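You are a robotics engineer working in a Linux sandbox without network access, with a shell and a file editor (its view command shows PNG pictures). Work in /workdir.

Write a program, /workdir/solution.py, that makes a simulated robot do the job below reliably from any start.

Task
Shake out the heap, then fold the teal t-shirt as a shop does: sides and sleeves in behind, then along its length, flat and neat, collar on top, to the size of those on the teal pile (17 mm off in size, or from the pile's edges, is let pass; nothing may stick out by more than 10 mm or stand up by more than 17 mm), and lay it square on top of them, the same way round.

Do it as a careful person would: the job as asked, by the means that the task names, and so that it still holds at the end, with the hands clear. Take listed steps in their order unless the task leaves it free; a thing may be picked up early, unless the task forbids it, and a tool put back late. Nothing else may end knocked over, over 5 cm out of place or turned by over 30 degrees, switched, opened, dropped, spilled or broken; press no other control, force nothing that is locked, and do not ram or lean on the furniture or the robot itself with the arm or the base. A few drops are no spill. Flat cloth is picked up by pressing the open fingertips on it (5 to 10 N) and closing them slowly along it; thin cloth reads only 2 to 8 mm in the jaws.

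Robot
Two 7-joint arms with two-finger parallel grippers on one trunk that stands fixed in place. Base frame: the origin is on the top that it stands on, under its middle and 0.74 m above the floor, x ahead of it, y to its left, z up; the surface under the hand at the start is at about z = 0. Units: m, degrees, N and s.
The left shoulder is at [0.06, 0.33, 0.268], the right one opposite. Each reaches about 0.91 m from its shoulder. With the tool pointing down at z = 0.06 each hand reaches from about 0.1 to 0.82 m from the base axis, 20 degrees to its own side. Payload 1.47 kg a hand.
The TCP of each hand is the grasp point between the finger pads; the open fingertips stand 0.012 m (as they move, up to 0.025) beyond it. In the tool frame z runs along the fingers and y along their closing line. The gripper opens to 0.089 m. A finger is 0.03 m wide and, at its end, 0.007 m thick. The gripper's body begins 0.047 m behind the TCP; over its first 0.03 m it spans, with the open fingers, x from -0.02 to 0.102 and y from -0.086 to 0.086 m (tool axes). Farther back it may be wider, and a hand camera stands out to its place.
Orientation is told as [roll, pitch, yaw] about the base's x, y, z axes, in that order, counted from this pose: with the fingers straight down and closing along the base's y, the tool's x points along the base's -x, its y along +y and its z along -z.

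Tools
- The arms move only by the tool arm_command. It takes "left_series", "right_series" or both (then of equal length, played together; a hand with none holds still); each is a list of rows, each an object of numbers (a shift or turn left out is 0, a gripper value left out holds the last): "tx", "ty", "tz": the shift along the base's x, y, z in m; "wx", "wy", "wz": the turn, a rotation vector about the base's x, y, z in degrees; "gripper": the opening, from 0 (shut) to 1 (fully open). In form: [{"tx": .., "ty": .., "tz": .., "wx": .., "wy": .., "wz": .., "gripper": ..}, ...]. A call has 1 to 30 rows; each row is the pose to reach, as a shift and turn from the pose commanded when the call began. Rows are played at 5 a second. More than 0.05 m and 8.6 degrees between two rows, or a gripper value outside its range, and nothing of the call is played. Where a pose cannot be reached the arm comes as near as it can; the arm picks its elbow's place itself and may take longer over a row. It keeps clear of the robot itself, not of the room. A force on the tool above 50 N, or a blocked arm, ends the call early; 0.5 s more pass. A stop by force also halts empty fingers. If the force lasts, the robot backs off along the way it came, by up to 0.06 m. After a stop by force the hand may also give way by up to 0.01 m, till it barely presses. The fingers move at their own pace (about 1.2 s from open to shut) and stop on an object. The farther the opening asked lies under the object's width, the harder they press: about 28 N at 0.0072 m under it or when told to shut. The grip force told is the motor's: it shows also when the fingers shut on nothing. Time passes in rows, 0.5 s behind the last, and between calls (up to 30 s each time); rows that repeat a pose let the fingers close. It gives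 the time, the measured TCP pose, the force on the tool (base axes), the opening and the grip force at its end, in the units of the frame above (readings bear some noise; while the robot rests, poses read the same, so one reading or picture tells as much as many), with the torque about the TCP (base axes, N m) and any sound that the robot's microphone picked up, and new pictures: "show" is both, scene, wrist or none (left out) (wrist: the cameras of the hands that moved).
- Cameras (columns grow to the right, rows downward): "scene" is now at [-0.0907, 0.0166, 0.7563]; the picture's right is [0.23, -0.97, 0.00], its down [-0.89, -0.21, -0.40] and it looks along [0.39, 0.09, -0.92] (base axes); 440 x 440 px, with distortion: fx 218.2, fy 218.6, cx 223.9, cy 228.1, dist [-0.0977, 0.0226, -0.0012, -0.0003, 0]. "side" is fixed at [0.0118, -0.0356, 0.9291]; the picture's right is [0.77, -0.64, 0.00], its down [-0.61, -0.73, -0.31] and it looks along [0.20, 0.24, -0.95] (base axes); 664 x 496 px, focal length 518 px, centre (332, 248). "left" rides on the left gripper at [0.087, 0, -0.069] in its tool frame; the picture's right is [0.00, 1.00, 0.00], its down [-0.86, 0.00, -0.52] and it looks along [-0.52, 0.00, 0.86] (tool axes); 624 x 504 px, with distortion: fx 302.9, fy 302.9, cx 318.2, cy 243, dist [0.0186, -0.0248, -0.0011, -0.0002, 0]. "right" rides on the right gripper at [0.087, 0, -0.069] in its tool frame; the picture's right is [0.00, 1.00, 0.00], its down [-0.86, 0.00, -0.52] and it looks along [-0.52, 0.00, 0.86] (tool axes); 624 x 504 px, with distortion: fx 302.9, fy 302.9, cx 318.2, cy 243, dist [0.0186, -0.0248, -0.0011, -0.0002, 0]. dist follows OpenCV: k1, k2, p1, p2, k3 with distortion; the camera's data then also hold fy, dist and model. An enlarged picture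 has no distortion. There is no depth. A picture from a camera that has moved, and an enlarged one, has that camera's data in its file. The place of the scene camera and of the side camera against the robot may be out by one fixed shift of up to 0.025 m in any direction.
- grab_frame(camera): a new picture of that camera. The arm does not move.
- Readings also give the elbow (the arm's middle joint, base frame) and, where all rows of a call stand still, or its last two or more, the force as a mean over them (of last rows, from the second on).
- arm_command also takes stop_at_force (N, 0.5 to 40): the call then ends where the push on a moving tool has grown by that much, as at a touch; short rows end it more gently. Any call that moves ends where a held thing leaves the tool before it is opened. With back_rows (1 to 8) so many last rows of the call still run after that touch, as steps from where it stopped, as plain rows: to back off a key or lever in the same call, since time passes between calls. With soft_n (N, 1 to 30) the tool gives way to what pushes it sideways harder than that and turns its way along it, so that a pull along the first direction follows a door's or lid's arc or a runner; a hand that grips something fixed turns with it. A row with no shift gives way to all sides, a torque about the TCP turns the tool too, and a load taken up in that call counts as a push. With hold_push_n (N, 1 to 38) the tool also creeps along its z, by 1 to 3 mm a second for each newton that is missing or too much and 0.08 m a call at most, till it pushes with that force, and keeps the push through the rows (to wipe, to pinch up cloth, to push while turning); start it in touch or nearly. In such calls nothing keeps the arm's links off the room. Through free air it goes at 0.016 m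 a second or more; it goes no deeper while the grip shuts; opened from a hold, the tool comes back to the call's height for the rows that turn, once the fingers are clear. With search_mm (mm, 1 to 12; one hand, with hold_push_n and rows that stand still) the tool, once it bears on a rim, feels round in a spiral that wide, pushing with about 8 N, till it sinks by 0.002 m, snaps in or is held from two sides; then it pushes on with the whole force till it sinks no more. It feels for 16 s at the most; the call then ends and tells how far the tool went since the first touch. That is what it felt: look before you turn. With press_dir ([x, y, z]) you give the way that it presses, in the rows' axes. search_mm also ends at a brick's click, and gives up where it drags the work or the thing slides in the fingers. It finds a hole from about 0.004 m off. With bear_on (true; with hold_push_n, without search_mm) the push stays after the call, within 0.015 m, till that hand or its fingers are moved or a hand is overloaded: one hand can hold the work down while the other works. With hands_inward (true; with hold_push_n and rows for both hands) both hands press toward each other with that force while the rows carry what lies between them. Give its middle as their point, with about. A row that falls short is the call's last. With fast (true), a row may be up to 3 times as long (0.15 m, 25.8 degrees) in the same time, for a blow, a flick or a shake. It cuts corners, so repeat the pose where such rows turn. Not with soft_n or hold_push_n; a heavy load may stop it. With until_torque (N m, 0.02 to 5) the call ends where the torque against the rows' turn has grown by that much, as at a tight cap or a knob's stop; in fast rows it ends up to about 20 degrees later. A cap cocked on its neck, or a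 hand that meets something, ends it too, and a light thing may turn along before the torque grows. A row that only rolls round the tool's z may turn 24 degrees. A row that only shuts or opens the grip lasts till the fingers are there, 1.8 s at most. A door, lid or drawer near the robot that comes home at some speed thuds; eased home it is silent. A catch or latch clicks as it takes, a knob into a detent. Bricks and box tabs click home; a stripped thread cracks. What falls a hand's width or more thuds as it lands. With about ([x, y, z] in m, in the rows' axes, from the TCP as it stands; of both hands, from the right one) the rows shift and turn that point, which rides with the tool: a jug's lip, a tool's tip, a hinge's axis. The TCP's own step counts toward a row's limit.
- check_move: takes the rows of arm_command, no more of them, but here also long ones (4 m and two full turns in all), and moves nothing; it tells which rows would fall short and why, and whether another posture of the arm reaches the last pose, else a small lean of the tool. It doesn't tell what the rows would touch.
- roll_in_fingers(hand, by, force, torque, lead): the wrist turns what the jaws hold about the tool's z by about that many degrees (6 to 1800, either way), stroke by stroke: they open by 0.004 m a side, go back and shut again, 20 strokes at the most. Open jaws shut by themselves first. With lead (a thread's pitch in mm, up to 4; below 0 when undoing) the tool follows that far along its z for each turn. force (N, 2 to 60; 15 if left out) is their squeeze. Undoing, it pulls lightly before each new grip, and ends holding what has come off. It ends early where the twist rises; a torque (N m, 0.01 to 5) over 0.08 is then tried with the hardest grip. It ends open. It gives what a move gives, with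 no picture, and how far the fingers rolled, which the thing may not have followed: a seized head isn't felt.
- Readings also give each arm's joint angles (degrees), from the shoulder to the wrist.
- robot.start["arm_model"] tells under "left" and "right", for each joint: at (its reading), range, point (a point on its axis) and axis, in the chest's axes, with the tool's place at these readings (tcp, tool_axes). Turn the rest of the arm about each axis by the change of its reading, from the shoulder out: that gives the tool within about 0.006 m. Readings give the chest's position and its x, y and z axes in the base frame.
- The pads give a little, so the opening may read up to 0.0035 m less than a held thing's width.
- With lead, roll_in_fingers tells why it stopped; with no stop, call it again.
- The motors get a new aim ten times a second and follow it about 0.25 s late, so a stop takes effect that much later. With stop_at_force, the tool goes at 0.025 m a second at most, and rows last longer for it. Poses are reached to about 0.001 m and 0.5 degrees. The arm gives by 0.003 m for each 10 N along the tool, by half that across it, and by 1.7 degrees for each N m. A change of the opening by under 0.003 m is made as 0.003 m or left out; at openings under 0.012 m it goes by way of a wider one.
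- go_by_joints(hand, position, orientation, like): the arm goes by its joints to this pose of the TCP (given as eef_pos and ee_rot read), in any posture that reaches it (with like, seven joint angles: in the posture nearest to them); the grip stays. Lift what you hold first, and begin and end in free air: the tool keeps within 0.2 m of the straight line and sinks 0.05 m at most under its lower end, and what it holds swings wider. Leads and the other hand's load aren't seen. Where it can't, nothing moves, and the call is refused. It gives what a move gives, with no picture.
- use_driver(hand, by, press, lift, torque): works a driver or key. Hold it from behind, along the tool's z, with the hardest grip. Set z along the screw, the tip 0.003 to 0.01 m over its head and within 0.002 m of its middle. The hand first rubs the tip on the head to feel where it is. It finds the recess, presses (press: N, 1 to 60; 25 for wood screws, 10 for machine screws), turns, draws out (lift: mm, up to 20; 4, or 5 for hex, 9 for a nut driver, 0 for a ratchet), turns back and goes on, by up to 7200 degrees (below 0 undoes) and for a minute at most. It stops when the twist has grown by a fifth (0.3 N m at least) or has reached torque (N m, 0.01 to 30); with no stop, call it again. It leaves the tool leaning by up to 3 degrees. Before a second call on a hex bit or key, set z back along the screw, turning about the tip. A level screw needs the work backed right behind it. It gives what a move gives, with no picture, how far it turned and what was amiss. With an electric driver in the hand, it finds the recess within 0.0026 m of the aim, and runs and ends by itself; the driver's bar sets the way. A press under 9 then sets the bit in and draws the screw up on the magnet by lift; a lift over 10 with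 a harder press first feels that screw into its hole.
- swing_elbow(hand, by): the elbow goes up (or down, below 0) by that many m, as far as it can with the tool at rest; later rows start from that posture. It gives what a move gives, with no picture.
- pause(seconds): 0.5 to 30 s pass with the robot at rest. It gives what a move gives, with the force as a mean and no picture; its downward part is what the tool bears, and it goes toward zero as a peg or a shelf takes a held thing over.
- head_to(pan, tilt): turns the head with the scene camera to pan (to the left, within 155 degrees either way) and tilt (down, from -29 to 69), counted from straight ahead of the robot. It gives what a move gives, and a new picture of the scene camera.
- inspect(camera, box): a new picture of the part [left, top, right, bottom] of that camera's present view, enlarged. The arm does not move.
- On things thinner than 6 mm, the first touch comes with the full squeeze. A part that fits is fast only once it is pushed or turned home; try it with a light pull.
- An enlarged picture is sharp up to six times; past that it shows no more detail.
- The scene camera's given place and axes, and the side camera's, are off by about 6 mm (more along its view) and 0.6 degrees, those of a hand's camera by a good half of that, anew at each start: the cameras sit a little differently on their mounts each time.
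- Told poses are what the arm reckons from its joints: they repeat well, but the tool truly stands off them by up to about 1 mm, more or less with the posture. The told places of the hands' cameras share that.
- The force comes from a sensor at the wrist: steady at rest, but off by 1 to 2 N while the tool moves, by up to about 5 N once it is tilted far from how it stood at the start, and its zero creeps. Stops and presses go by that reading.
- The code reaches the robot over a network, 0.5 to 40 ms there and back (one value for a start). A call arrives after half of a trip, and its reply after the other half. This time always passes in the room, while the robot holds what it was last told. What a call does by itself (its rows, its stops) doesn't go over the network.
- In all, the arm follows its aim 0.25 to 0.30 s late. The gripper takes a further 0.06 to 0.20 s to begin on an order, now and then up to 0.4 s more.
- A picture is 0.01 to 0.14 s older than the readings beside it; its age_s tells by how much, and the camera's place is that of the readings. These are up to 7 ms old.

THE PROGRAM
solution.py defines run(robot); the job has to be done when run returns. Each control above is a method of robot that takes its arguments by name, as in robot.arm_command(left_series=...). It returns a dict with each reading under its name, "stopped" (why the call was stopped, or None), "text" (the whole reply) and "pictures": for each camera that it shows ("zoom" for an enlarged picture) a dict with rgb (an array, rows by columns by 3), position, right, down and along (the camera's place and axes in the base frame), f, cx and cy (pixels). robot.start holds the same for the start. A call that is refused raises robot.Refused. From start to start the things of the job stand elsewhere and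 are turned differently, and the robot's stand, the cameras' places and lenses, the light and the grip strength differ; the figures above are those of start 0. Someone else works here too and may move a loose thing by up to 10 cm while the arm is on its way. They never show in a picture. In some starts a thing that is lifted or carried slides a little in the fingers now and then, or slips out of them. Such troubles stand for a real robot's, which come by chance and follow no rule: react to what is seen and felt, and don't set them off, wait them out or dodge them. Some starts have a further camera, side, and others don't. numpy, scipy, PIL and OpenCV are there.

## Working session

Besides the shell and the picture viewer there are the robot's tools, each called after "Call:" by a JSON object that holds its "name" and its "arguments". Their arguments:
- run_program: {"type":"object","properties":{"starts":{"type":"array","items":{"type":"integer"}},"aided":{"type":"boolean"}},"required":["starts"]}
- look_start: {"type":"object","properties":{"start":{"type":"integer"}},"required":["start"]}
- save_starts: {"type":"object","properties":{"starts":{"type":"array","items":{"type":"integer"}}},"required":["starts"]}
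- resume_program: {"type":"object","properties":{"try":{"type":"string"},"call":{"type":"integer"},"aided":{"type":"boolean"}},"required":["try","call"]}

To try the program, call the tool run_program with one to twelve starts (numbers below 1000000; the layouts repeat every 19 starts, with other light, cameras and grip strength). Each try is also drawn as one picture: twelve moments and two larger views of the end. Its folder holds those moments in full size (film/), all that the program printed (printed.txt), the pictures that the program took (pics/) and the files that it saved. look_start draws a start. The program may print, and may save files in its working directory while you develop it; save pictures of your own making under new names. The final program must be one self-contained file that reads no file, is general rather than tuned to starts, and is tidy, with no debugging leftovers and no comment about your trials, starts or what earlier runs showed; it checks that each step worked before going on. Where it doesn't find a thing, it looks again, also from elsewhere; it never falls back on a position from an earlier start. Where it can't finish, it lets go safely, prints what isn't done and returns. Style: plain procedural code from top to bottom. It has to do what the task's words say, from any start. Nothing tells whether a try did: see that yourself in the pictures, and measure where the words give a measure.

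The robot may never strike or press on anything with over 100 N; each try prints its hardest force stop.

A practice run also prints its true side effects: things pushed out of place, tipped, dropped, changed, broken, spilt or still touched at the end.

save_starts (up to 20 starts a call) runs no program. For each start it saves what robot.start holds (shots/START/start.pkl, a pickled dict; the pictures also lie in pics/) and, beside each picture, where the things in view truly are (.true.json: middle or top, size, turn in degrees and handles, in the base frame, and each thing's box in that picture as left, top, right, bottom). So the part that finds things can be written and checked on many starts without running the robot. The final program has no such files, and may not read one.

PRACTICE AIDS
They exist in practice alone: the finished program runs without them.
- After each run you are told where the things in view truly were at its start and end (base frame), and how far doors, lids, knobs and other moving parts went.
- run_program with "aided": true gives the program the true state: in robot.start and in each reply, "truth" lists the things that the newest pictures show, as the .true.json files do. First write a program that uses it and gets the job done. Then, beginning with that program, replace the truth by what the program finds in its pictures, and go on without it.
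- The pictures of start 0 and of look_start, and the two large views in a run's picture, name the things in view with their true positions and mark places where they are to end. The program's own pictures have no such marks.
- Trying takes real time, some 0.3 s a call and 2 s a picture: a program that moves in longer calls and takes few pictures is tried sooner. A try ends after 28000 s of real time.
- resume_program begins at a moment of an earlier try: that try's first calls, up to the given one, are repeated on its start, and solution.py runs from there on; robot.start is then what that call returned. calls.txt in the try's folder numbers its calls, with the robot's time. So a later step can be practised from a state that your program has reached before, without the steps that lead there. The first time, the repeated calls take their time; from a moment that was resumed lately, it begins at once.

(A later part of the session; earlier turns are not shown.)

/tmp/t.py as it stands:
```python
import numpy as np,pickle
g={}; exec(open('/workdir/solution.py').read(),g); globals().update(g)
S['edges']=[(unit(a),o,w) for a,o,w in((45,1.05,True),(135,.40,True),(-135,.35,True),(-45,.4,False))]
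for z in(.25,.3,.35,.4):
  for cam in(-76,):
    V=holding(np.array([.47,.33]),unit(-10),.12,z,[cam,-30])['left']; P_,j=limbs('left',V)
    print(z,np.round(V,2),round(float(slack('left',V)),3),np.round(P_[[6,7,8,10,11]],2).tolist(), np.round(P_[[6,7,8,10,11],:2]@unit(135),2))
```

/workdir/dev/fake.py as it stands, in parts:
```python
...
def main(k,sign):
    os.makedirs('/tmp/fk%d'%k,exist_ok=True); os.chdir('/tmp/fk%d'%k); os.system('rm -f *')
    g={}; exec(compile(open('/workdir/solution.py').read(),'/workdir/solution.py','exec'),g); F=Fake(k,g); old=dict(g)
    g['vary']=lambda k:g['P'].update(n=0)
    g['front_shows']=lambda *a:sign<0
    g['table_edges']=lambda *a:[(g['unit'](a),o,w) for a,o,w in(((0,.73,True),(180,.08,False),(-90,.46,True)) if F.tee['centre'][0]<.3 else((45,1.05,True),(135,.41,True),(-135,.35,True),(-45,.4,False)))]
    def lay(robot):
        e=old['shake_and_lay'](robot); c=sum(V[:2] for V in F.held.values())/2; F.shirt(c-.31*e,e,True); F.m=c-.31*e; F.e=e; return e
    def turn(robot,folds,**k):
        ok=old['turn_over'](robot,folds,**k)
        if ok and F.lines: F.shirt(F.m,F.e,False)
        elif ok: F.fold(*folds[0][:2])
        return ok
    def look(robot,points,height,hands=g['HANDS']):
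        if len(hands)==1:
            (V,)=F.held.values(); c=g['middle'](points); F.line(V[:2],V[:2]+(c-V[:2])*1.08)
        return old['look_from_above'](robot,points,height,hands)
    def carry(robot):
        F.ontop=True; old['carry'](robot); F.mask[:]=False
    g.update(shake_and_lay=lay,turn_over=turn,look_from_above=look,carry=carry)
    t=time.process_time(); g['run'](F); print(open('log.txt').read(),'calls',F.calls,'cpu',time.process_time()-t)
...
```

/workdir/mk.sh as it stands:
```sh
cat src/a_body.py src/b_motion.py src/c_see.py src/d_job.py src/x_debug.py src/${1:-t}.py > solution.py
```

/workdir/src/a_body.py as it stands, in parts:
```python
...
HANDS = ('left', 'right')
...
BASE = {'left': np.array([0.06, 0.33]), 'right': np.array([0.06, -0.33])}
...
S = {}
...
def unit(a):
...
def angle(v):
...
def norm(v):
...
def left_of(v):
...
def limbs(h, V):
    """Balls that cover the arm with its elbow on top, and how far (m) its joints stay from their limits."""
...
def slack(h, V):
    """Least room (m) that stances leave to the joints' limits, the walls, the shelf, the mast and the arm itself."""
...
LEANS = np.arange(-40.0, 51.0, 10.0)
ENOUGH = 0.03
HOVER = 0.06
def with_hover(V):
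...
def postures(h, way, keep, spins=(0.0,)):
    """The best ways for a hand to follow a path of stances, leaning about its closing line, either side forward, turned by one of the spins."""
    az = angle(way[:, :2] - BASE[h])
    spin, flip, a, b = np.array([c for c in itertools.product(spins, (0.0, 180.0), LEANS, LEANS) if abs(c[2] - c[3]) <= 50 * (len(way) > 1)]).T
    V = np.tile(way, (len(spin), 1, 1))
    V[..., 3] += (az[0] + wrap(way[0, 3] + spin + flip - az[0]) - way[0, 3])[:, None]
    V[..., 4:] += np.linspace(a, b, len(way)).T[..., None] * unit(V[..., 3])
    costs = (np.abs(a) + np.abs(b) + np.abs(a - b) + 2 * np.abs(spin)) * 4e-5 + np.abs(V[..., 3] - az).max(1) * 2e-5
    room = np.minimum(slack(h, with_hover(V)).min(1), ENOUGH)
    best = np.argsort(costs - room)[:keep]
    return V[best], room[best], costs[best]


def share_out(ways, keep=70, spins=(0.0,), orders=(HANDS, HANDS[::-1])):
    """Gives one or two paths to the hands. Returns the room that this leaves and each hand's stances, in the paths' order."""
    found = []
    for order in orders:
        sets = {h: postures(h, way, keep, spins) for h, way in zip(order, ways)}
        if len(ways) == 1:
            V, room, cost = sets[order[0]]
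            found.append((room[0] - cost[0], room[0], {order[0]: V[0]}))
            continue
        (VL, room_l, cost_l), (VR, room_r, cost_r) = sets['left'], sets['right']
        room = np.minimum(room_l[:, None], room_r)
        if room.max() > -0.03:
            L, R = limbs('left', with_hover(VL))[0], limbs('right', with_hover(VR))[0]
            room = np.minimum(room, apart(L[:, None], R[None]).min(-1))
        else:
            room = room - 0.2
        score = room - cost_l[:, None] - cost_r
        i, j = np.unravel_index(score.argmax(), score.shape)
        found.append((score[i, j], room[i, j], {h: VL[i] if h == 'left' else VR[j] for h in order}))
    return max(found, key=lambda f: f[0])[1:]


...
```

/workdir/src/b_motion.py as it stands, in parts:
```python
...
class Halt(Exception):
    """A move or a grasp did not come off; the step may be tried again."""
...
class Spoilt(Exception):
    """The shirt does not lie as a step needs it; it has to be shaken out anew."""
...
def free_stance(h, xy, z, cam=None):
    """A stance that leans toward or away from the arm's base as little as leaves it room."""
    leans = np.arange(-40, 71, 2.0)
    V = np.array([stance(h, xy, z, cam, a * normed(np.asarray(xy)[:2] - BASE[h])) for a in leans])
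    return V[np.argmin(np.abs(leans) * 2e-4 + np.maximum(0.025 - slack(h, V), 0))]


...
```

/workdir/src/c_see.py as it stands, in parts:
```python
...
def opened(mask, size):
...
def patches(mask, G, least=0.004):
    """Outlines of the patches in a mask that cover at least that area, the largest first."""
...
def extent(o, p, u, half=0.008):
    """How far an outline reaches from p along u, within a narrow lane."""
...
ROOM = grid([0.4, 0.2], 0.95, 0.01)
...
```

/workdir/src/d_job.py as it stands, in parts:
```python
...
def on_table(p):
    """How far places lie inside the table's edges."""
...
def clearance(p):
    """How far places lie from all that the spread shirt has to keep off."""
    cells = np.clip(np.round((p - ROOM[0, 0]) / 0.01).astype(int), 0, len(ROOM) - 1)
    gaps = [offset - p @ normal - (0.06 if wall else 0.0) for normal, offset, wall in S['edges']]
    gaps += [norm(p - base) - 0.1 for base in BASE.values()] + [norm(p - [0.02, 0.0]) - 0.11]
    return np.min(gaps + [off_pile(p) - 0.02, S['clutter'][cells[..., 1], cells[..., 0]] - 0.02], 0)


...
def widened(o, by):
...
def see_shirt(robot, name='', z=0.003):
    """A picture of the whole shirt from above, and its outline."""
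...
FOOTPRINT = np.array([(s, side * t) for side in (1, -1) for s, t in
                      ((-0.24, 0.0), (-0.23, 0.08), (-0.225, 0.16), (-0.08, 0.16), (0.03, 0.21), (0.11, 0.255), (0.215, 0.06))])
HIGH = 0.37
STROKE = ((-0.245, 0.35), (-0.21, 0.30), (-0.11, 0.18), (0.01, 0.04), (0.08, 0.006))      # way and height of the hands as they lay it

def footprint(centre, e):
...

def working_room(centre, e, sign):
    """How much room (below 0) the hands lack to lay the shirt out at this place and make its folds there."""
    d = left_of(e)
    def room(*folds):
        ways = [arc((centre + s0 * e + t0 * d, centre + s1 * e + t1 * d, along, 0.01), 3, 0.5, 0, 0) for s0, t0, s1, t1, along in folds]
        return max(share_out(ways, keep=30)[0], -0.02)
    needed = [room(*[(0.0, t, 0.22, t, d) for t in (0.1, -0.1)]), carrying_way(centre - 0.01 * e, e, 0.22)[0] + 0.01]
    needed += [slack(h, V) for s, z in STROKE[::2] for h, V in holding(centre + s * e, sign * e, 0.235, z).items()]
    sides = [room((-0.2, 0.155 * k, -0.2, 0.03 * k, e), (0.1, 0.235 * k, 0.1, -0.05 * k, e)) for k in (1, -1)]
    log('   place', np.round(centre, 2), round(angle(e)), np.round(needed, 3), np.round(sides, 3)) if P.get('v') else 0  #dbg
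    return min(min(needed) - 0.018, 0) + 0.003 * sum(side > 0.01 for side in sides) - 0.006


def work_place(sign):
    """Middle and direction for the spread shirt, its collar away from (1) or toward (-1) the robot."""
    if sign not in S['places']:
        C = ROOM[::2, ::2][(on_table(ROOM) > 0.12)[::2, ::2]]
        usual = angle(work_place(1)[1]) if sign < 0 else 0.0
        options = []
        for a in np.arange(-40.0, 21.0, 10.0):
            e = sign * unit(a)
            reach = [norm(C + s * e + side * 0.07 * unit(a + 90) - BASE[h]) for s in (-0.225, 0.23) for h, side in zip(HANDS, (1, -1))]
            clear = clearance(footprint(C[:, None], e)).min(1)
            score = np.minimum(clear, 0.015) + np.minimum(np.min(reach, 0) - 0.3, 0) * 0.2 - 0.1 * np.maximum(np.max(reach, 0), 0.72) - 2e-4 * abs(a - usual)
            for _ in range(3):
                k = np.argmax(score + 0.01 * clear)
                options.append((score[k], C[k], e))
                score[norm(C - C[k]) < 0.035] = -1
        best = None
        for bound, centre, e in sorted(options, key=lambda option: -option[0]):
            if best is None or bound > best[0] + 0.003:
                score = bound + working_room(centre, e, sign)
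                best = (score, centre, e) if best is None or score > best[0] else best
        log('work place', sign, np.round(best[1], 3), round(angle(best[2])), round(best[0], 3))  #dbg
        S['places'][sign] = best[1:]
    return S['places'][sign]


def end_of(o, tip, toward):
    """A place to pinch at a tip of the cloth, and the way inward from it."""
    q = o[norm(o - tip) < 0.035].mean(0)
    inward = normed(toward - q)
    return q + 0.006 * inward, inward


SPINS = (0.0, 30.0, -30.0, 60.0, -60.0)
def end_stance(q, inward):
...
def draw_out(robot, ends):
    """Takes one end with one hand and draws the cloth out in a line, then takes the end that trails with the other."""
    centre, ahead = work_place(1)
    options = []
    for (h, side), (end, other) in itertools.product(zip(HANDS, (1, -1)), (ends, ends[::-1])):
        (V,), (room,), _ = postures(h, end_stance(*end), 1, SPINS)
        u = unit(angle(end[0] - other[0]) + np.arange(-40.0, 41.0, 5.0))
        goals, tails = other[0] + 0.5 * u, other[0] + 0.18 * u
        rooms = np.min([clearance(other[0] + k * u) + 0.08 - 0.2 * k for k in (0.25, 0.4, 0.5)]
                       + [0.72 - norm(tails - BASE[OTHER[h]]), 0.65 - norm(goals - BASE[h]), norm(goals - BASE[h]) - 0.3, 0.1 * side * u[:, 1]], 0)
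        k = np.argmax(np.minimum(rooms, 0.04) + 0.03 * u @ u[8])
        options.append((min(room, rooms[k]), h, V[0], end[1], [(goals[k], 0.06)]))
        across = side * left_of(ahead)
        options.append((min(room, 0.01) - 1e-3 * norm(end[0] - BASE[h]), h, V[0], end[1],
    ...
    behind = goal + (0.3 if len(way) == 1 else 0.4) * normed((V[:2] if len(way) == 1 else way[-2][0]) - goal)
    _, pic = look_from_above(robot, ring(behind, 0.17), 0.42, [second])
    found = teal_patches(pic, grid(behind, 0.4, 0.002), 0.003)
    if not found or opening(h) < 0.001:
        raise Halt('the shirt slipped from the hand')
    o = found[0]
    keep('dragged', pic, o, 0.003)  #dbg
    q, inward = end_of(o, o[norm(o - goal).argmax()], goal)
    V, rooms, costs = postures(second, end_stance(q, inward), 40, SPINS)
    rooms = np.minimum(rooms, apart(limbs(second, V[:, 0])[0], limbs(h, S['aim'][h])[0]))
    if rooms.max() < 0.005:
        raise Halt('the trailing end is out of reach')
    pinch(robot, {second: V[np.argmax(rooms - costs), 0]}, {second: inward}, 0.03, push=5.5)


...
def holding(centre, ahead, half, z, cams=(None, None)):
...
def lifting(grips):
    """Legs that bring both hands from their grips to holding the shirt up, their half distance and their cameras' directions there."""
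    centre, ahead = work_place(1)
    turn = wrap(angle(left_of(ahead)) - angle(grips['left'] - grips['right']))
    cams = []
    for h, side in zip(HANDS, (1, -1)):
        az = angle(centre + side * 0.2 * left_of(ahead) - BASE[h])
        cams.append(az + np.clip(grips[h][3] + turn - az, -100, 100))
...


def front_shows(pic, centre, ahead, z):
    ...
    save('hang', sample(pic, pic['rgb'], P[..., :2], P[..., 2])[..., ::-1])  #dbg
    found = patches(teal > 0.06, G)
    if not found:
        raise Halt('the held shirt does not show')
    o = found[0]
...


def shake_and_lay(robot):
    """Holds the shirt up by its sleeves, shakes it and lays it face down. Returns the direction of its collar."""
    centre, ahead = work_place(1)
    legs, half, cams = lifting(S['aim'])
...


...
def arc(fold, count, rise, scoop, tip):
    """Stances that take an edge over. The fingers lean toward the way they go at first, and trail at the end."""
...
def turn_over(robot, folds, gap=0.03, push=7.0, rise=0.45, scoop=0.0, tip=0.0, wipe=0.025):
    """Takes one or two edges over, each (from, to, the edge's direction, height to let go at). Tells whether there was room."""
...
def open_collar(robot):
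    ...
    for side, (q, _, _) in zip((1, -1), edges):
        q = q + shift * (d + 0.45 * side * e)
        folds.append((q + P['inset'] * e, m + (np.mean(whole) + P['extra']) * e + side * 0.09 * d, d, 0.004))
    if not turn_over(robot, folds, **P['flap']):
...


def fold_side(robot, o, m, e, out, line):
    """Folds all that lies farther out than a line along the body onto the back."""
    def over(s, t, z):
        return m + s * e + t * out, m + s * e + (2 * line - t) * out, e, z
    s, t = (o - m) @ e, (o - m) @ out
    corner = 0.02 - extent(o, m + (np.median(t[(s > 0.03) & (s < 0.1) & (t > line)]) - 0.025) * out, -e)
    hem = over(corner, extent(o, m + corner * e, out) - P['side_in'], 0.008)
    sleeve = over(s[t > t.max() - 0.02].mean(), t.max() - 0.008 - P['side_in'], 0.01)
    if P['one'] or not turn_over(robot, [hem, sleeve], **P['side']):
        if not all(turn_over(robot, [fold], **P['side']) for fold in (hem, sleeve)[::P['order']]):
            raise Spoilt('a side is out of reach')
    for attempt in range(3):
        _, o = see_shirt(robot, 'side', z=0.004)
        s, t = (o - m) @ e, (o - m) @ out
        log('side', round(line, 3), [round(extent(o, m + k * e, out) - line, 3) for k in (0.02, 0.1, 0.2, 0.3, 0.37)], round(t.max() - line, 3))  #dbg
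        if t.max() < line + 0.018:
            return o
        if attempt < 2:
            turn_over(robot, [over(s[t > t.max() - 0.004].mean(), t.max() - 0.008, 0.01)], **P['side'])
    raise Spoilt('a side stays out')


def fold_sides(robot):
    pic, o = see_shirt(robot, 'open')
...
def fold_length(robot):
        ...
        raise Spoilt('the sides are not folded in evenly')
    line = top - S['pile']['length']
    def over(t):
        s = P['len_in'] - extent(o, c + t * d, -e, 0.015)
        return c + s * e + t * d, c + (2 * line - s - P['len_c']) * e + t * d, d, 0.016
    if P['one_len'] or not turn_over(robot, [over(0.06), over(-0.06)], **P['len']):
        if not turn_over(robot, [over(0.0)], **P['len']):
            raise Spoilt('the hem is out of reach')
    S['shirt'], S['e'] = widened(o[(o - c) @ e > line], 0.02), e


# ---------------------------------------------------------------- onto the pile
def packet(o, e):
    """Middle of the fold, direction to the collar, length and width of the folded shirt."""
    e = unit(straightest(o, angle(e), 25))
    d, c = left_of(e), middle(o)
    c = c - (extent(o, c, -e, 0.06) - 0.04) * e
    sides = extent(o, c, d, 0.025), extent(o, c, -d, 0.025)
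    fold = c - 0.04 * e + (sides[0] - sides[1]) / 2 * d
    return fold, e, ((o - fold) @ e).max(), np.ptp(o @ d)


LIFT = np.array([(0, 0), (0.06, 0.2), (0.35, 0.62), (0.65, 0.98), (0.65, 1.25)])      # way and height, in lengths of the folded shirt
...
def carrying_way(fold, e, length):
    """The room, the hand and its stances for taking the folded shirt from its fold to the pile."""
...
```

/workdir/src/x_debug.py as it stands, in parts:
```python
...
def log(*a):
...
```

```bash
cd /workdir && python3 - <<'E'
import re
def sub(f,a,b,n=1):
    s=open(f).read(); assert s.count(a)>=1,(f,a); open(f,'w').write(s.replace(a,b) if n==0 else s.replace(a,b,n))
A,B,C,D='src/a_body.py','src/b_motion.py','src/c_see.py','src/d_job.py'
sub(A,"""    costs = (np.abs(a) + np.abs(b) + np.abs(a - b) + 2 * np.abs(spin)) * 4e-5 + np.abs(V[..., 3] - az).max(1) * 2e-5
    room = np.minimum(slack(h, with_hover(V)).min(1), ENOUGH)
    best = np.argsort(costs - room)[:keep]
    return""","""    costs = (np.abs(a) + np.abs(b) + np.abs(a - b) + 2 * np.abs(spin)) * 6e-5 + np.abs(V[..., 3] - az).max(1) * 2e-5
    costs += 0.03 * max(norm(way[:, :2] - BASE[h]).max() - 0.45, 0)
    room = np.minimum(slack(h, with_hover(V)).min(1), ENOUGH)
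    order = np.argsort(costs - room)
    rank = np.where(flip[order] > 0, np.cumsum(flip[order] > 0), np.cumsum(flip[order] == 0))
    best = order[rank <= keep]
    return""")
sub(A,"ENOUGH = 0.03","ENOUGH = 0.025")
sub(A,"def share_out(ways, keep=70,","def share_out(ways, keep=40,")
sub(B,"""    return V[np.argmin(np.abs(leans) * 2e-4 + np.maximum(0.025 - slack(h, V), 0))]""",
"""    wrist = norm(limbs(h, V)[0][:, 7, :2] - BASE[h])
    return V[np.argmin(np.abs(leans) * 2e-4 + np.maximum(ENOUGH - slack(h, V), 0) + 0.2 * np.maximum(0.17 - wrist, 0))]""")
sub(D,"(V,), (room,), _ = postures(h, end_stance(*end), 1, SPINS)","V, room, _ = (best[0] for best in postures(h, end_stance(*end), 1, SPINS))")
sub(D,"postures(second, end_stance(q, inward), 40, SPINS)","postures(second, end_stance(q, inward), 25, SPINS)")
sub(D,"(0.06 if wall else 0.0)","(0.035 if wall else 0.0)")
sub(D,"((-0.24, 0.0), (-0.23, 0.08), (-0.225, 0.16),","((-0.225, 0.0), (-0.225, 0.08), (-0.225, 0.16),")
sub(D,"STROKE = ((-0.245, 0.35), (-0.21, 0.30), (-0.11, 0.18), (0.01, 0.04), (0.08, 0.006))","STROKE = ((-0.255, 0.35), (-0.235, 0.30), (-0.13, 0.18), (-0.01, 0.04), (0.055, 0.006))")
s=open(D).read()
i=s.index("def working_room"); j=s.index("def end_of")
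s=s[:i]+'''def working_room(centre, e, sign):
    """How much room (below 0) the hands lack to lay the shirt out at this place and make its folds there."""
    d = left_of(e)
    def room(*folds):
        ways = [arc((centre + s0 * e + t0 * d, centre + s1 * e + t1 * d, along, 0.01), 3, 0.5, 0, 0) for s0, t0, s1, t1, along in folds]
        return max(share_out(ways, keep=15)[0], -0.02)
    needed = [room(*[(0.0, t, 0.2, t, e) for t in (0.09, -0.09)]), room(*[(-0.21, t, 0.2, t, d) for t in (0.08, -0.08)]) + 0.008,
              carrying_way(centre + 0.02 * e, e, 0.19)[0] + 0.008]
    needed += [min(slack(h, V), norm(V[:2] - BASE[h]) - 0.14) for s, z in STROKE[::2] for h, V in holding(centre + s * e, sign * e, 0.245, z).items()]
    log('   place', np.round(centre, 2), round(angle(e)), np.round(needed, 3)) if P.get('v') else 0  #dbg
    return min(min(needed) - 0.016, 0)


def work_place(sign):
    """Middle and direction for the spread shirt, its collar away from (1) or toward (-1) the robot."""
    if sign not in S['places']:
        C = ROOM[on_table(ROOM) > 0.15]
        options = []
        for a in np.arange(-40.0, 21.0, 10.0):
            e = sign * unit(a)
            reach = np.array([norm(C + s * e + side * 0.07 * unit(a + 90) - BASE[h]) for s in (-0.225, 0.215) for h, side in zip(HANDS, (1, -1))])
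            clear = clearance(footprint(C[:, None], e)).min(1)
            score = np.minimum(clear, 0.015) + 0.2 * np.minimum(reach.min(0) - 0.3, 0) - 0.1 * np.maximum(reach.max(0), 0.72) - 4e-4 * abs(a)
            for _ in range(4):
                k = np.argmax(score + 0.01 * clear - 0.02 * reach.max(0))
                options.append((score[k], C[k], e))
                score[norm(C - C[k]) < 0.018] = -1
        best = None
        for bound, centre, e in sorted(options, key=lambda option: -option[0]):
            if best is None or bound > best[0] + 0.003:
                score = bound + working_room(centre, e, sign)
                best = (score, centre, e) if best is None or score > best[0] else best
        log('work place', sign, np.round(best[1], 3), round(angle(best[2])), round(best[0], 3))  #dbg
        S['places'][sign] = best[1:]
    return S['places'][sign]


def shaking_place():
    """Where the shirt is held up: over the work place, and turned so that the head sees one of its faces."""
    centre, ahead = work_place(1)
    view = angle(centre - S['head'][:2])
    return centre - 0.02 * ahead, unit(np.clip(angle(ahead), view - 25, view + 25))


'''+s[j:]
s=s.replace('''their cameras' directions there."""
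    centre, ahead = work_place(1)''','''their cameras' directions there."""
    centre, ahead = shaking_place()''').replace('''Returns the direction of its collar."""
    centre, ahead = work_place(1)''','''Returns the direction of its collar."""
    centre, ahead = shaking_place()''')
s=s.replace("found = patches(teal > 0.06, G)\n    if not found:\n        raise Halt('the held","found = patches(opened(teal > 0.025, 5), G)\n    if not found:\n        raise Halt('the held")
# flap
s=s.replace("""        q = q + shift * (d + 0.45 * side * e)
        folds.append((q + P['inset'] * e, m + (np.mean(whole) + P['extra']) * e + side * 0.09 * d, d, 0.004))""",
"""        q = q + shift * (d + 0.45 * side * e)
        folds.append((q + P['inset'] * e, m + (np.mean(whole) + P['extra']) * e + side * 0.09 * d, e - P['skew'] * side * d, 0.004))""")
i=s.index("def fold_side("); j=s.index("def fold_sides")
s=s[:i]+'''def fold_side(robot, o, m, e, out, line):
    """Folds all that lies farther out than a line along the body onto the back."""
    def over(s, t, z):
        return m + s * e + t * out, m + s * e + (2 * line - t) * out, e, z
    for attempt in range(5):
        s, t = (o - m) @ e, (o - m) @ out
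        log('side', round(line, 3), [round(extent(o, m + k * e, out) - line, 3) for k in (0.02, 0.07, 0.13, 0.2, 0.26, 0.32, 0.37)], round(t.max() - line, 3))  #dbg
        if t.max() < line + 0.016:
            return o
        folds = [over(s[t > t.max() - 0.02 * (t.max() > line + 0.06) - 0.003].mean(), t.max() - 0.008 * (t.max() > line + 0.06) - P['side_in'], 0.01)]
        if t[s < 0.05].max() > line + 0.025:
            corner = 0.02 - extent(o, m + (t[s < 0.05].max() - 0.025) * out, -e)
            folds = folds[:int(t.max() > line + 0.06)] + [over(corner, extent(o, m + corner * e, out) - P['side_in'], 0.008)]
        if not (len(folds) > 1 and not P['one'] and turn_over(robot, folds, **P['side']) or turn_over(robot, folds[:1], **P['side'])):
            raise Spoilt('a side is out of reach')
        _, o = see_shirt(robot, 'side', z=0.004)
    raise Spoilt('a side stays out')


'''+s[j:]
i=s.index("    line = top - S['pile']['length']"); j=s.index("# ---------------------------------------------------------------- onto the pile")
s=s[:i]+'''    line = top - S['pile']['length']
    def take_hem(o, inset, goal, z, **how):
        folds = [(c + (inset - extent(o, c + t * d, -e, 0.015)) * e + t * d, c + goal * e + t * d, d, z) for t in (P['len_t'], -P['len_t'], 0.0)]
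        if not (not P['one_len'] and turn_over(robot, folds[:2], **how) or turn_over(robot, folds[2:], **how)):
            raise Spoilt('the hem is out of reach')
    hem = -extent(o, c, -e, 0.07)
    if P['mode'] == 'two':
        tuck = 2 * line - top - 0.005
        take_hem(o, 0.005, 2 * tuck - hem - 0.005, 0.01, gap=0.032, rise=0.5)
        _, o = see_shirt(robot, 'tuck', z=0.006)
        hem = -extent(o, c, -e, 0.07)
        log('tuck', round(hem - tuck, 3))  #dbg
        take_hem(o, 0.005, 2 * line - hem - 0.015, 0.02, **dict(P['len'], gap=0.045))
    elif P['mode'] == 'z':
        take_hem(o, 0.042, 2 * line - hem - 0.052, 0.02, **dict(P['len'], gap=0.04, tip=15, wipe=-0.001))
    else:
        take_hem(o, 0.004, 2 * line - hem - 0.044, 0.016, **P['len'])
    S['shirt'], S['e'] = widened(o[(o - c) @ e > line], 0.02), e


'''+s[j:]
open(D,'w').write(s)
open('src/t.py','w').write('''

P = dict(tries=2, inset=0.008, extra=0.008, skew=0.2, flap=dict(rise=0.35, gap=0.03, push=4.5), side=dict(gap=0.028), side_in=0.006, one=False, one_len=False,
         len=dict(gap=0.036, scoop=6, rise=0.6), len_t=0.08, mode='two', bite=0.013, tip=35, cgap=0.05, cwipe=0.02)


def vary(k):
    P.update({0: dict(mode='edge'), 3: dict(mode='z', inset=0.004), 6: dict(one=True, inset=0.004), 1: dict(mode='z'), 2: dict(mode='edge', inset=0.004)}.get(k, {}))
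''')
E
sh mk.sh; sed -i "s/g\['P'\].update(n=0)/g['P'].update(v=1)/" dev/fake.py; python3 dev/fake.py 0 -1 | grep -v "press\|pinched\|^over\|relief" | cut -c1-220 > /tmp/o1 & python3 dev/fake.py 1 1 | grep -v "press\|pinched\|^over\|relief" | cut -c1-220; wait; cat /tmp/o1
```

```text
shirt [array([ 0.29, -0.02]), array([0.51, 0.27])] [np.True_, np.False_] 0 
pile {'centre': [0.263, -0.012], 'up': [-0.907, 0.421], 'length': 0.227, 'width': 0.18, 'top': 0.04, 'disc': [0.288, -0.023]} 155.1
pile {'centre': [0.262, -0.011], 'up': [-0.907, 0.422], 'length': 0.231, 'width': 0.183, 'top': 0.036, 'disc': [0.288, -0.023]} 155.0
== spread 11.7
   place [0.49 0.28] -30 [0.025 0.033 0.023 0.027 0.035 0.063 0.069 0.076 0.07 ]
work place 1 [0.49 0.28] -30 -0.071
both ends: room 0.018 {'left': [0.38, 0.32, 0.0, -20.62, 0.0, 0.0], 'right': [0.58, 0.25, 0.0, 39.8, 23.05, 19.2]}
stretch 0.24 2.6
      ROOM [0.003 0.025 0.046] 31.099999999999994 ['work', 'spread', 'lay', 'shake_and_lay', 'glide']
laid t 37.4 | l [0.655, 0.455, 0.03] F2.1350442781252902e-16 gap 0.0035 q[-48, -41, 27, 131, 17, 86, 151] | r [0.421, 0.05, 0.031] F-2.1350442781252902e-16 gap 0.0035 q[46, 5, 3, 98, 0, 76, -130]
== open_collar 38.1
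first -30 width 0.321 lengths [0.328 0.329] [0.406 0.409] dark [0.059, 0.066] text 0 area 0.1162
turn over: room 0.025 {'left': ([0.536, 0.354, 0.001, -41.31, 0.0, -0.0], [0.675, 0.277, 0.004, -41.31, 0.0, -0.0]), 'right': ([0.447, 0.197, 0.001, -18.69, 0.0, -0.0], [0.585, 0.122, 0.004, -18.69, 0.0, -0.0])}
== fold_sides 51.6
open -30 width 0.321 lengths [0.407 0.408] 0.43 sleeves [0.249 0.249] area 0.1449
side 0.092 [0.068, 0.069, 0.069, 0.07, 0.127, 0.154, 0.078] 0.158
turn over: room -0.379 {'left': ([0.657, 0.456, 0.001, -30.0, 0.0, -0.0], [0.513, 0.207, 0.01, -30.0, 0.0, -0.0]), 'right': ([0.365, 0.53, 0.001, 150.0, -25.981, 15.0], [0.303, 0.423, 0.008, 150.0, -25.981, 15.0])}
turn over: room 0.025 {'left': ([0.657, 0.456, 0.001, -30.0, 0.0, -0.0], [0.513, 0.207, 0.01, -30.0, 0.0, -0.0])}
side 0.092 [-0.001, -0.002, -0.002, -0.001, -0.001, -0.001, -0.001] -0.001
side 0.093 [np.float64(0.067), np.float64(0.067), np.float64(0.067), np.float64(0.068), np.float64(0.127), np.float64(0.153), np.float64(0.073)] 0.156
turn over: room 0.006 {'left': ([0.422, 0.048, 0.001, -30.0, 0.0, 0.0], [0.564, 0.294, 0.01, -30.0, 0.0, 0.0]), 'right': ([0.211, 0.263, 0.001, 150.0, -17.321, 10.0], [0.272, 0.369, 0.008, 150.0, -25.981, 15.0])}
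      ROOM [ 0.069 -0.018  0.009] 81.19999999999999 ['fold_sides', 'fold_side', 'turn', 'turn_over', 'glide']
      ROOM [ 0.028 -0.018 -0.013] 83.1 ['see_shirt', 'look', 'look_from_above', 'travel', 'glide']
side 0.093 [np.float64(-0.002), np.float64(-0.002), np.float64(-0.001), np.float64(-0.001), np.float64(-0.001), np.float64(-0.002), np.float64(-0.001)] -0.0
== fold_length 90.3
strip widths [0.182 0.182 0.182 0.182 0.182] length 0.43
turn over: room -0.041 {'left': ([0.315, 0.473, 0.001, 60.0, -5.0, -8.66], [0.242, 0.515, 0.01, 60.0, -5.0, -8.66]), 'right': ([0.235, 0.334, 0.001, 60.0, 0.0, 0.0], [0.162, 0.377, 0.01, 60.0, -5.0, -8.66])}
turn over: room 0.025 {'left': ([0.275, 0.404, 0.001, 60.0, -15.0, -25.981], [0.202, 0.446, 0.01, 60.0, -15.0, -25.981])}
tuck -0.358
turn over: room -0.406 {'left': ([-0.0, 0.655, 0.001, 60.0, 10.196, 5.66], [0.983, 0.087, 0.02, 60.0, 20.0, 34.641]), 'right': ([-0.116, 0.537, 0.001, 60.0, 5.196, -3.0], [0.903, -0.052, 0.02, 60.0, 0.0, 0.0])}
turn over: room -0.104 {'right': ([-0.06, 0.597, 0.001, 60.0, 30.196, 40.301], [0.943, 0.018, 0.02, 60.0, 25.0, 43.301])}
!! Spoilt the hem is out of reach
== spread 108.9
both ends: room -0.255 {'left': [-0.11, 0.53, 0.0, 174.25, -49.75, 5.01], 'right': [0.23, 0.51, 0.0, 29.44, 34.83, 19.66]}
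draw left [0.61  0.488] 0.01 4
      ROOM [0.001 0.042 0.369] 118.39999999999999 ['work', 'spread', 'take_heap', 'draw_out', 'glide']
stretch 0.24 2.6
      ROOM [0.001 0.034 0.027] 137.89999999999995 ['work', 'spread', 'lay', 'shake_and_lay', 'glide']
laid t 143.0 | l [0.655, 0.455, 0.031] F0.0 gap 0.0035 q[-48, -41, 27, 131, 17, 86, 151] | r [0.421, 0.05, 0.031] F0.0 gap 0.0035 q[46, 5, 3, 98, 0, 76, -130]
== open_collar 143.7
first -30 width 0.321 lengths [0.329 0.329] [0.408 0.409] dark [0.06, 0.065] text 0 area 0.1163
turn over: room 0.024 {'left': ([0.537, 0.356, 0.001, -41.31, 0.0, -0.0], [0.676, 0.277, 0.004, -41.31, 0.0, -0.0]), 'right': ([0.447, 0.2, 0.001, -18.69, 0.0, -0.0], [0.586, 0.121, 0.004, -18.69, 0.0, -0.0])}
== fold_sides 157.6
open -29 width 0.322 lengths [0.407 0.408] 0.43 sleeves [0.248 0.251] area 0.1449
side 0.092 [0.069, 0.069, 0.069, 0.069, 0.124, 0.152, 0.077] 0.156
turn over: room -0.38 {'left': ([0.657, 0.456, 0.001, -29.5, 0.0, -0.0], [0.517, 0.209, 0.01, -29.5, 0.0, -0.0]), 'right': ([0.365, 0.53, 0.001, 150.5, -26.111, 14.773], [0.303, 0.421, 0.008, 150.5, -26.111, 14.773])}
turn over: room 0.025 {'left': ([0.657, 0.456, 0.001, -29.5, 0.0, -0.0], [0.517, 0.209, 0.01, -29.5, 0.0, -0.0])}
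side 0.092 [-0.001, -0.002, -0.002, -0.001, -0.002, -0.001, -0.001] -0.001
side 0.093 [np.float64(0.066), np.float64(0.067), np.float64(0.068), np.float64(0.068), np.float64(0.13), np.float64(0.155), np.float64(0.076)] 0.158
turn over: room 0.006 {'left': ([0.423, 0.047, 0.001, -29.5, 0.0, 0.0], [0.565, 0.298, 0.01, -29.5, 0.0, 0.0]), 'right': ([0.211, 0.263, 0.001, 150.5, -17.407, 9.848], [0.271, 0.368, 0.008, 150.5, -26.111, 14.773])}
      ROOM [ 0.069 -0.018  0.01 ] 187.20000000000002 ['fold_sides', 'fold_side', 'turn', 'turn_over', 'glide']
      ROOM [ 0.028 -0.018 -0.01 ] 189.10000000000002 ['see_shirt', 'look', 'look_from_above', 'travel', 'glide']
side 0.093 [np.float64(-0.001), np.float64(-0.001), np.float64(-0.001), np.float64(-0.001), np.float64(-0.002), np.float64(-0.002), np.float64(-0.002)] -0.0
== fold_length 196.3
strip widths [0.182 0.182 0.182 0.182 0.181] length 0.43
turn over: room -0.041 {'left': ([0.315, 0.472, 0.001, 60.5, -4.924, -8.704], [0.241, 0.513, 0.01, 60.5, -4.924, -8.704]), 'right': ([0.235, 0.333, 0.001, 60.5, 0.0, 0.0], [0.163, 0.374, 0.01, 60.5, -4.924, -8.704])}
turn over: room 0.025 {'left': ([0.275, 0.403, 0.001, 60.5, -14.773, -26.111], [0.202, 0.444, 0.01, 60.5, -14.773, -26.111])}
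   travel room -0.022 2
      ROOM [ 0.033  0.032 -0.022] 213.80000000000004 ['see_shirt', 'look', 'look_from_above', 'travel', 'glide']
tuck -0.36
turn over: room -0.411 {'left': ([-0.003, 0.651, 0.001, 60.5, 10.146, 5.749], [0.989, 0.091, 0.02, 60.5, 19.697, 34.814]), 'right': ([-0.12, 0.534, 0.001, 60.5, 5.222, -2.955], [0.91, -0.049, 0.02, 60.5, 0.0, 0.0])}
turn over: room -0.108 {'right': ([-0.063, 0.594, 0.001, 60.5, 29.843, 40.563], [0.949, 0.021, 0.02, 60.5, 24.621, 43.518])}
!! Spoilt the hem is out of reach
      ROOM [ 0.048  0.032 -0.021] 218.10000000000005 ['main', 'run', 'work', 'travel', 'glide']
end t 222.4 | l [0.377, 0.513, 0.225] F0.0 gap 0.089 q[-48, -41, 27, 131, 17, 86, 151] | r [0.425, -0.349, 0.225] F0.0 gap 0.089 q[46, 5, 3, 98, 0, 76, -130]
 calls 102 cpu 7.945194292999999
shirt [array([0.16, 0.08]), array([0.19, 0.64])] [np.False_, np.False_] 0 
pile {'centre': [0.12, 0.521], 'up': [0.988, -0.156], 'length': 0.226, 'width': 0.18, 'top': 0.04, 'disc': [0.094, 0.525]} -9.0
pile {'centre': [0.121, 0.52], 'up': [0.988, -0.156], 'length': 0.23, 'width': 0.183, 'top': 0.036, 'disc': [0.093, 0.524]} -9.0
== spread 10.3
   place [0.44 0.  ] 0 [0.022 0.026 0.02  0.011 0.01  0.088 0.028 0.055 0.055]
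   place [0.46 0.  ] 0 [0.02  0.018 0.02  0.028 0.012 0.102 0.026 0.058 0.058]
   place [ 0.46 -0.02] 0 [0.017 0.018 0.02  0.039 0.014 0.107 0.027 0.059 0.058]
work place 1 [ 0.46 -0.02] 0 -0.06
both ends: room -0.029 {'right': [0.07, -0.01, 0.0, 37.81, -31.6, -24.52], 'left': [0.24, 0.13, 0.0, 38.28, -7.85, -6.19]}
draw left [0.466 0.301] 0.025 1
stretch 0.236 1.7
   place [0.43 0.  ] -180 [0.025 0.026 0.022 0.029 0.029 0.064 0.057 0.038 0.038]
work place -1 [0.43 0.  ] -180 -0.057
laid t 46.2 | l [0.375, 0.23, 0.031] F-1.1818687831381524e-16 gap 0.0035 q[82, -51, -41, 120, -31, 100, -133] | r [0.375, -0.23, 0.03] F1.1818687831381524e-16 gap 0.0035 q[6, 8, 25, 100, -4, 71, -147]
== open_collar 46.9
first -180 width 0.32 lengths [0.33 0.33] [0.411 0.411] dark [0.065, 0.065] text 0 area 0.1171
turn over: room 0.025 {'right': ([0.429, -0.09, 0.001, -11.31, 0.0, -0.0], [0.267, -0.09, 0.004, -11.31, 0.0, -0.0]), 'left': ([0.429, 0.09, 0.001, 11.31, 0.0, 0.0], [0.267, 0.09, 0.004, 11.31, 0.0, 0.0])}
== fold_sides 60.6
open -180 width 0.32 lengths [0.41  0.409] 0.43 sleeves [0.248 0.248] area 0.1457
side 0.091 [0.069, 0.069, 0.07, 0.071, 0.125, 0.154, 0.082] 0.157
turn over: room 0.025 {'right': ([0.373, -0.234, 0.001, 0.0, 0.0, 0.0], [0.373, 0.051, 0.01, 0.0, 20.0, 0.0]), 'left': ([0.666, -0.154, 0.001, -180.0, 30.0, 0.0], [0.666, -0.029, 0.008, -180.0, 20.0, 0.0])}
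side 0.091 [-0.001, -0.001, -0.001, -0.001, -0.001, -0.001, -0.001] -0.001
side 0.093 [np.float64(0.067), np.float64(0.067), np.float64(0.068), np.float64(0.069), np.float64(0.127), np.float64(0.152), np.float64(0.078)] 0.155
turn over: room 0.025 {'left': ([0.375, 0.234, 0.001, 0.0, 0.0, 0.0], [0.375, -0.049, 0.01, 0.0, 20.0, 0.0]), 'right': ([0.665, 0.154, 0.001, 180.0, 30.0, -0.0], [0.665, 0.031, 0.008, 180.0, 20.0, -0.0])}
side 0.093 [np.float64(-0.002), np.float64(-0.002), np.float64(-0.002), np.float64(-0.002), np.float64(-0.002), np.float64(-0.002), np.float64(-0.002)] -0.002
== fold_length 104.3
strip widths [0.18 0.18 0.18 0.18 0.18] length 0.428
turn over: room -0.293 {'right': ([0.68, -0.079, 0.001, 90.0, 0.0, 0.0], [0.763, -0.079, 0.01, 90.0, 0.0, 0.0]), 'left': ([0.68, 0.081, 0.001, -90.0, 0.0, 0.0], [0.763, 0.081, 0.01, -90.0, 0.0, 0.0])}
turn over: room -0.093 {'left': ([0.68, 0.001, 0.001, -90.0, 0.0, 0.0], [0.763, 0.001, 0.01, -90.0, 0.0, 0.0])}
!! Spoilt the hem is out of reach
== spread 104.3
both ends: room 0.025 {'left': [0.27, -0.05, 0.0, 13.74, 0.0, 0.0], 'right': [0.67, 0.08, 0.0, -8.84, 39.52, -6.15]}
stretch 0.24 2.9
laid t 125.8 | l [0.375, 0.234, 0.031] F-6.405132834375889e-16 gap 0.0035 q[82, -51, -41, 120, -31, 100, -133] | r [0.375, -0.234, 0.03] F6.405132834375889e-16 gap 0.0035 q[6, 8, 25, 100, -4, 71, -147]
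== open_collar 126.5
first -180 width 0.32 lengths [0.33 0.33] [0.411 0.411] dark [0.065, 0.065] text 0 area 0.1171
turn over: room 0.025 {'right': ([0.429, -0.09, 0.001, -11.31, 0.0, -0.0], [0.267, -0.09, 0.004, -11.31, 0.0, -0.0]), 'left': ([0.429, 0.09, 0.001, 11.31, 0.0, 0.0], [0.267, 0.09, 0.004, 11.31, 0.0, 0.0])}
== fold_sides 139.6
open -180 width 0.32 lengths [0.41  0.409] 0.43 sleeves [0.248 0.248] area 0.1457
side 0.091 [0.069, 0.069, 0.07, 0.071, 0.125, 0.154, 0.082] 0.157
turn over: room 0.025 {'right': ([0.373, -0.234, 0.001, 0.0, 0.0, 0.0], [0.373, 0.051, 0.01, 0.0, 20.0, 0.0]), 'left': ([0.666, -0.154, 0.001, -180.0, 30.0, 0.0], [0.666, -0.029, 0.008, -180.0, 20.0, 0.0])}
side 0.091 [-0.001, -0.001, -0.001, -0.001, -0.001, -0.001, -0.001] -0.001
side 0.093 [np.float64(0.067), np.float64(0.067), np.float64(0.068), np.float64(0.069), np.float64(0.127), np.float64(0.152), np.float64(0.078)] 0.155
turn over: room 0.025 {'left': ([0.375, 0.234, 0.001, 0.0, 0.0, 0.0], [0.375, -0.049, 0.01, 0.0, 20.0, 0.0]), 'right': ([0.665, 0.154, 0.001, 180.0, 30.0, -0.0], [0.665, 0.031, 0.008, 180.0, 20.0, -0.0])}
side 0.093 [np.float64(-0.002), np.float64(-0.002), np.float64(-0.002), np.float64(-0.002), np.float64(-0.002), np.float64(-0.002), np.float64(-0.002)] -0.002
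== fold_length 183.3
strip widths [0.18 0.18 0.18 0.18 0.18] length 0.428
turn over: room -0.293 {'right': ([0.68, -0.079, 0.001, 90.0, 0.0, 0.0], [0.763, -0.079, 0.01, 90.0, 0.0, 0.0]), 'left': ([0.68, 0.081, 0.001, -90.0, 0.0, 0.0], [0.763, 0.081, 0.01, -90.0, 0.0, 0.0])}
turn over: room -0.093 {'left': ([0.68, 0.001, 0.001, -90.0, 0.0, 0.0], [0.763, 0.001, 0.01, -90.0, 0.0, 0.0])}
!! Spoilt the hem is out of reach
end t 186.6 | l [0.377, 0.513, 0.225] F0.0 gap 0.089 q[82, -51, -41, 120, -31, 100, -133] | r [0.425, -0.349, 0.225] F0.0 gap 0.089 q[6, 8, 25, 100, -4, 71, -147]
 calls 84 cpu 8.089750471
```

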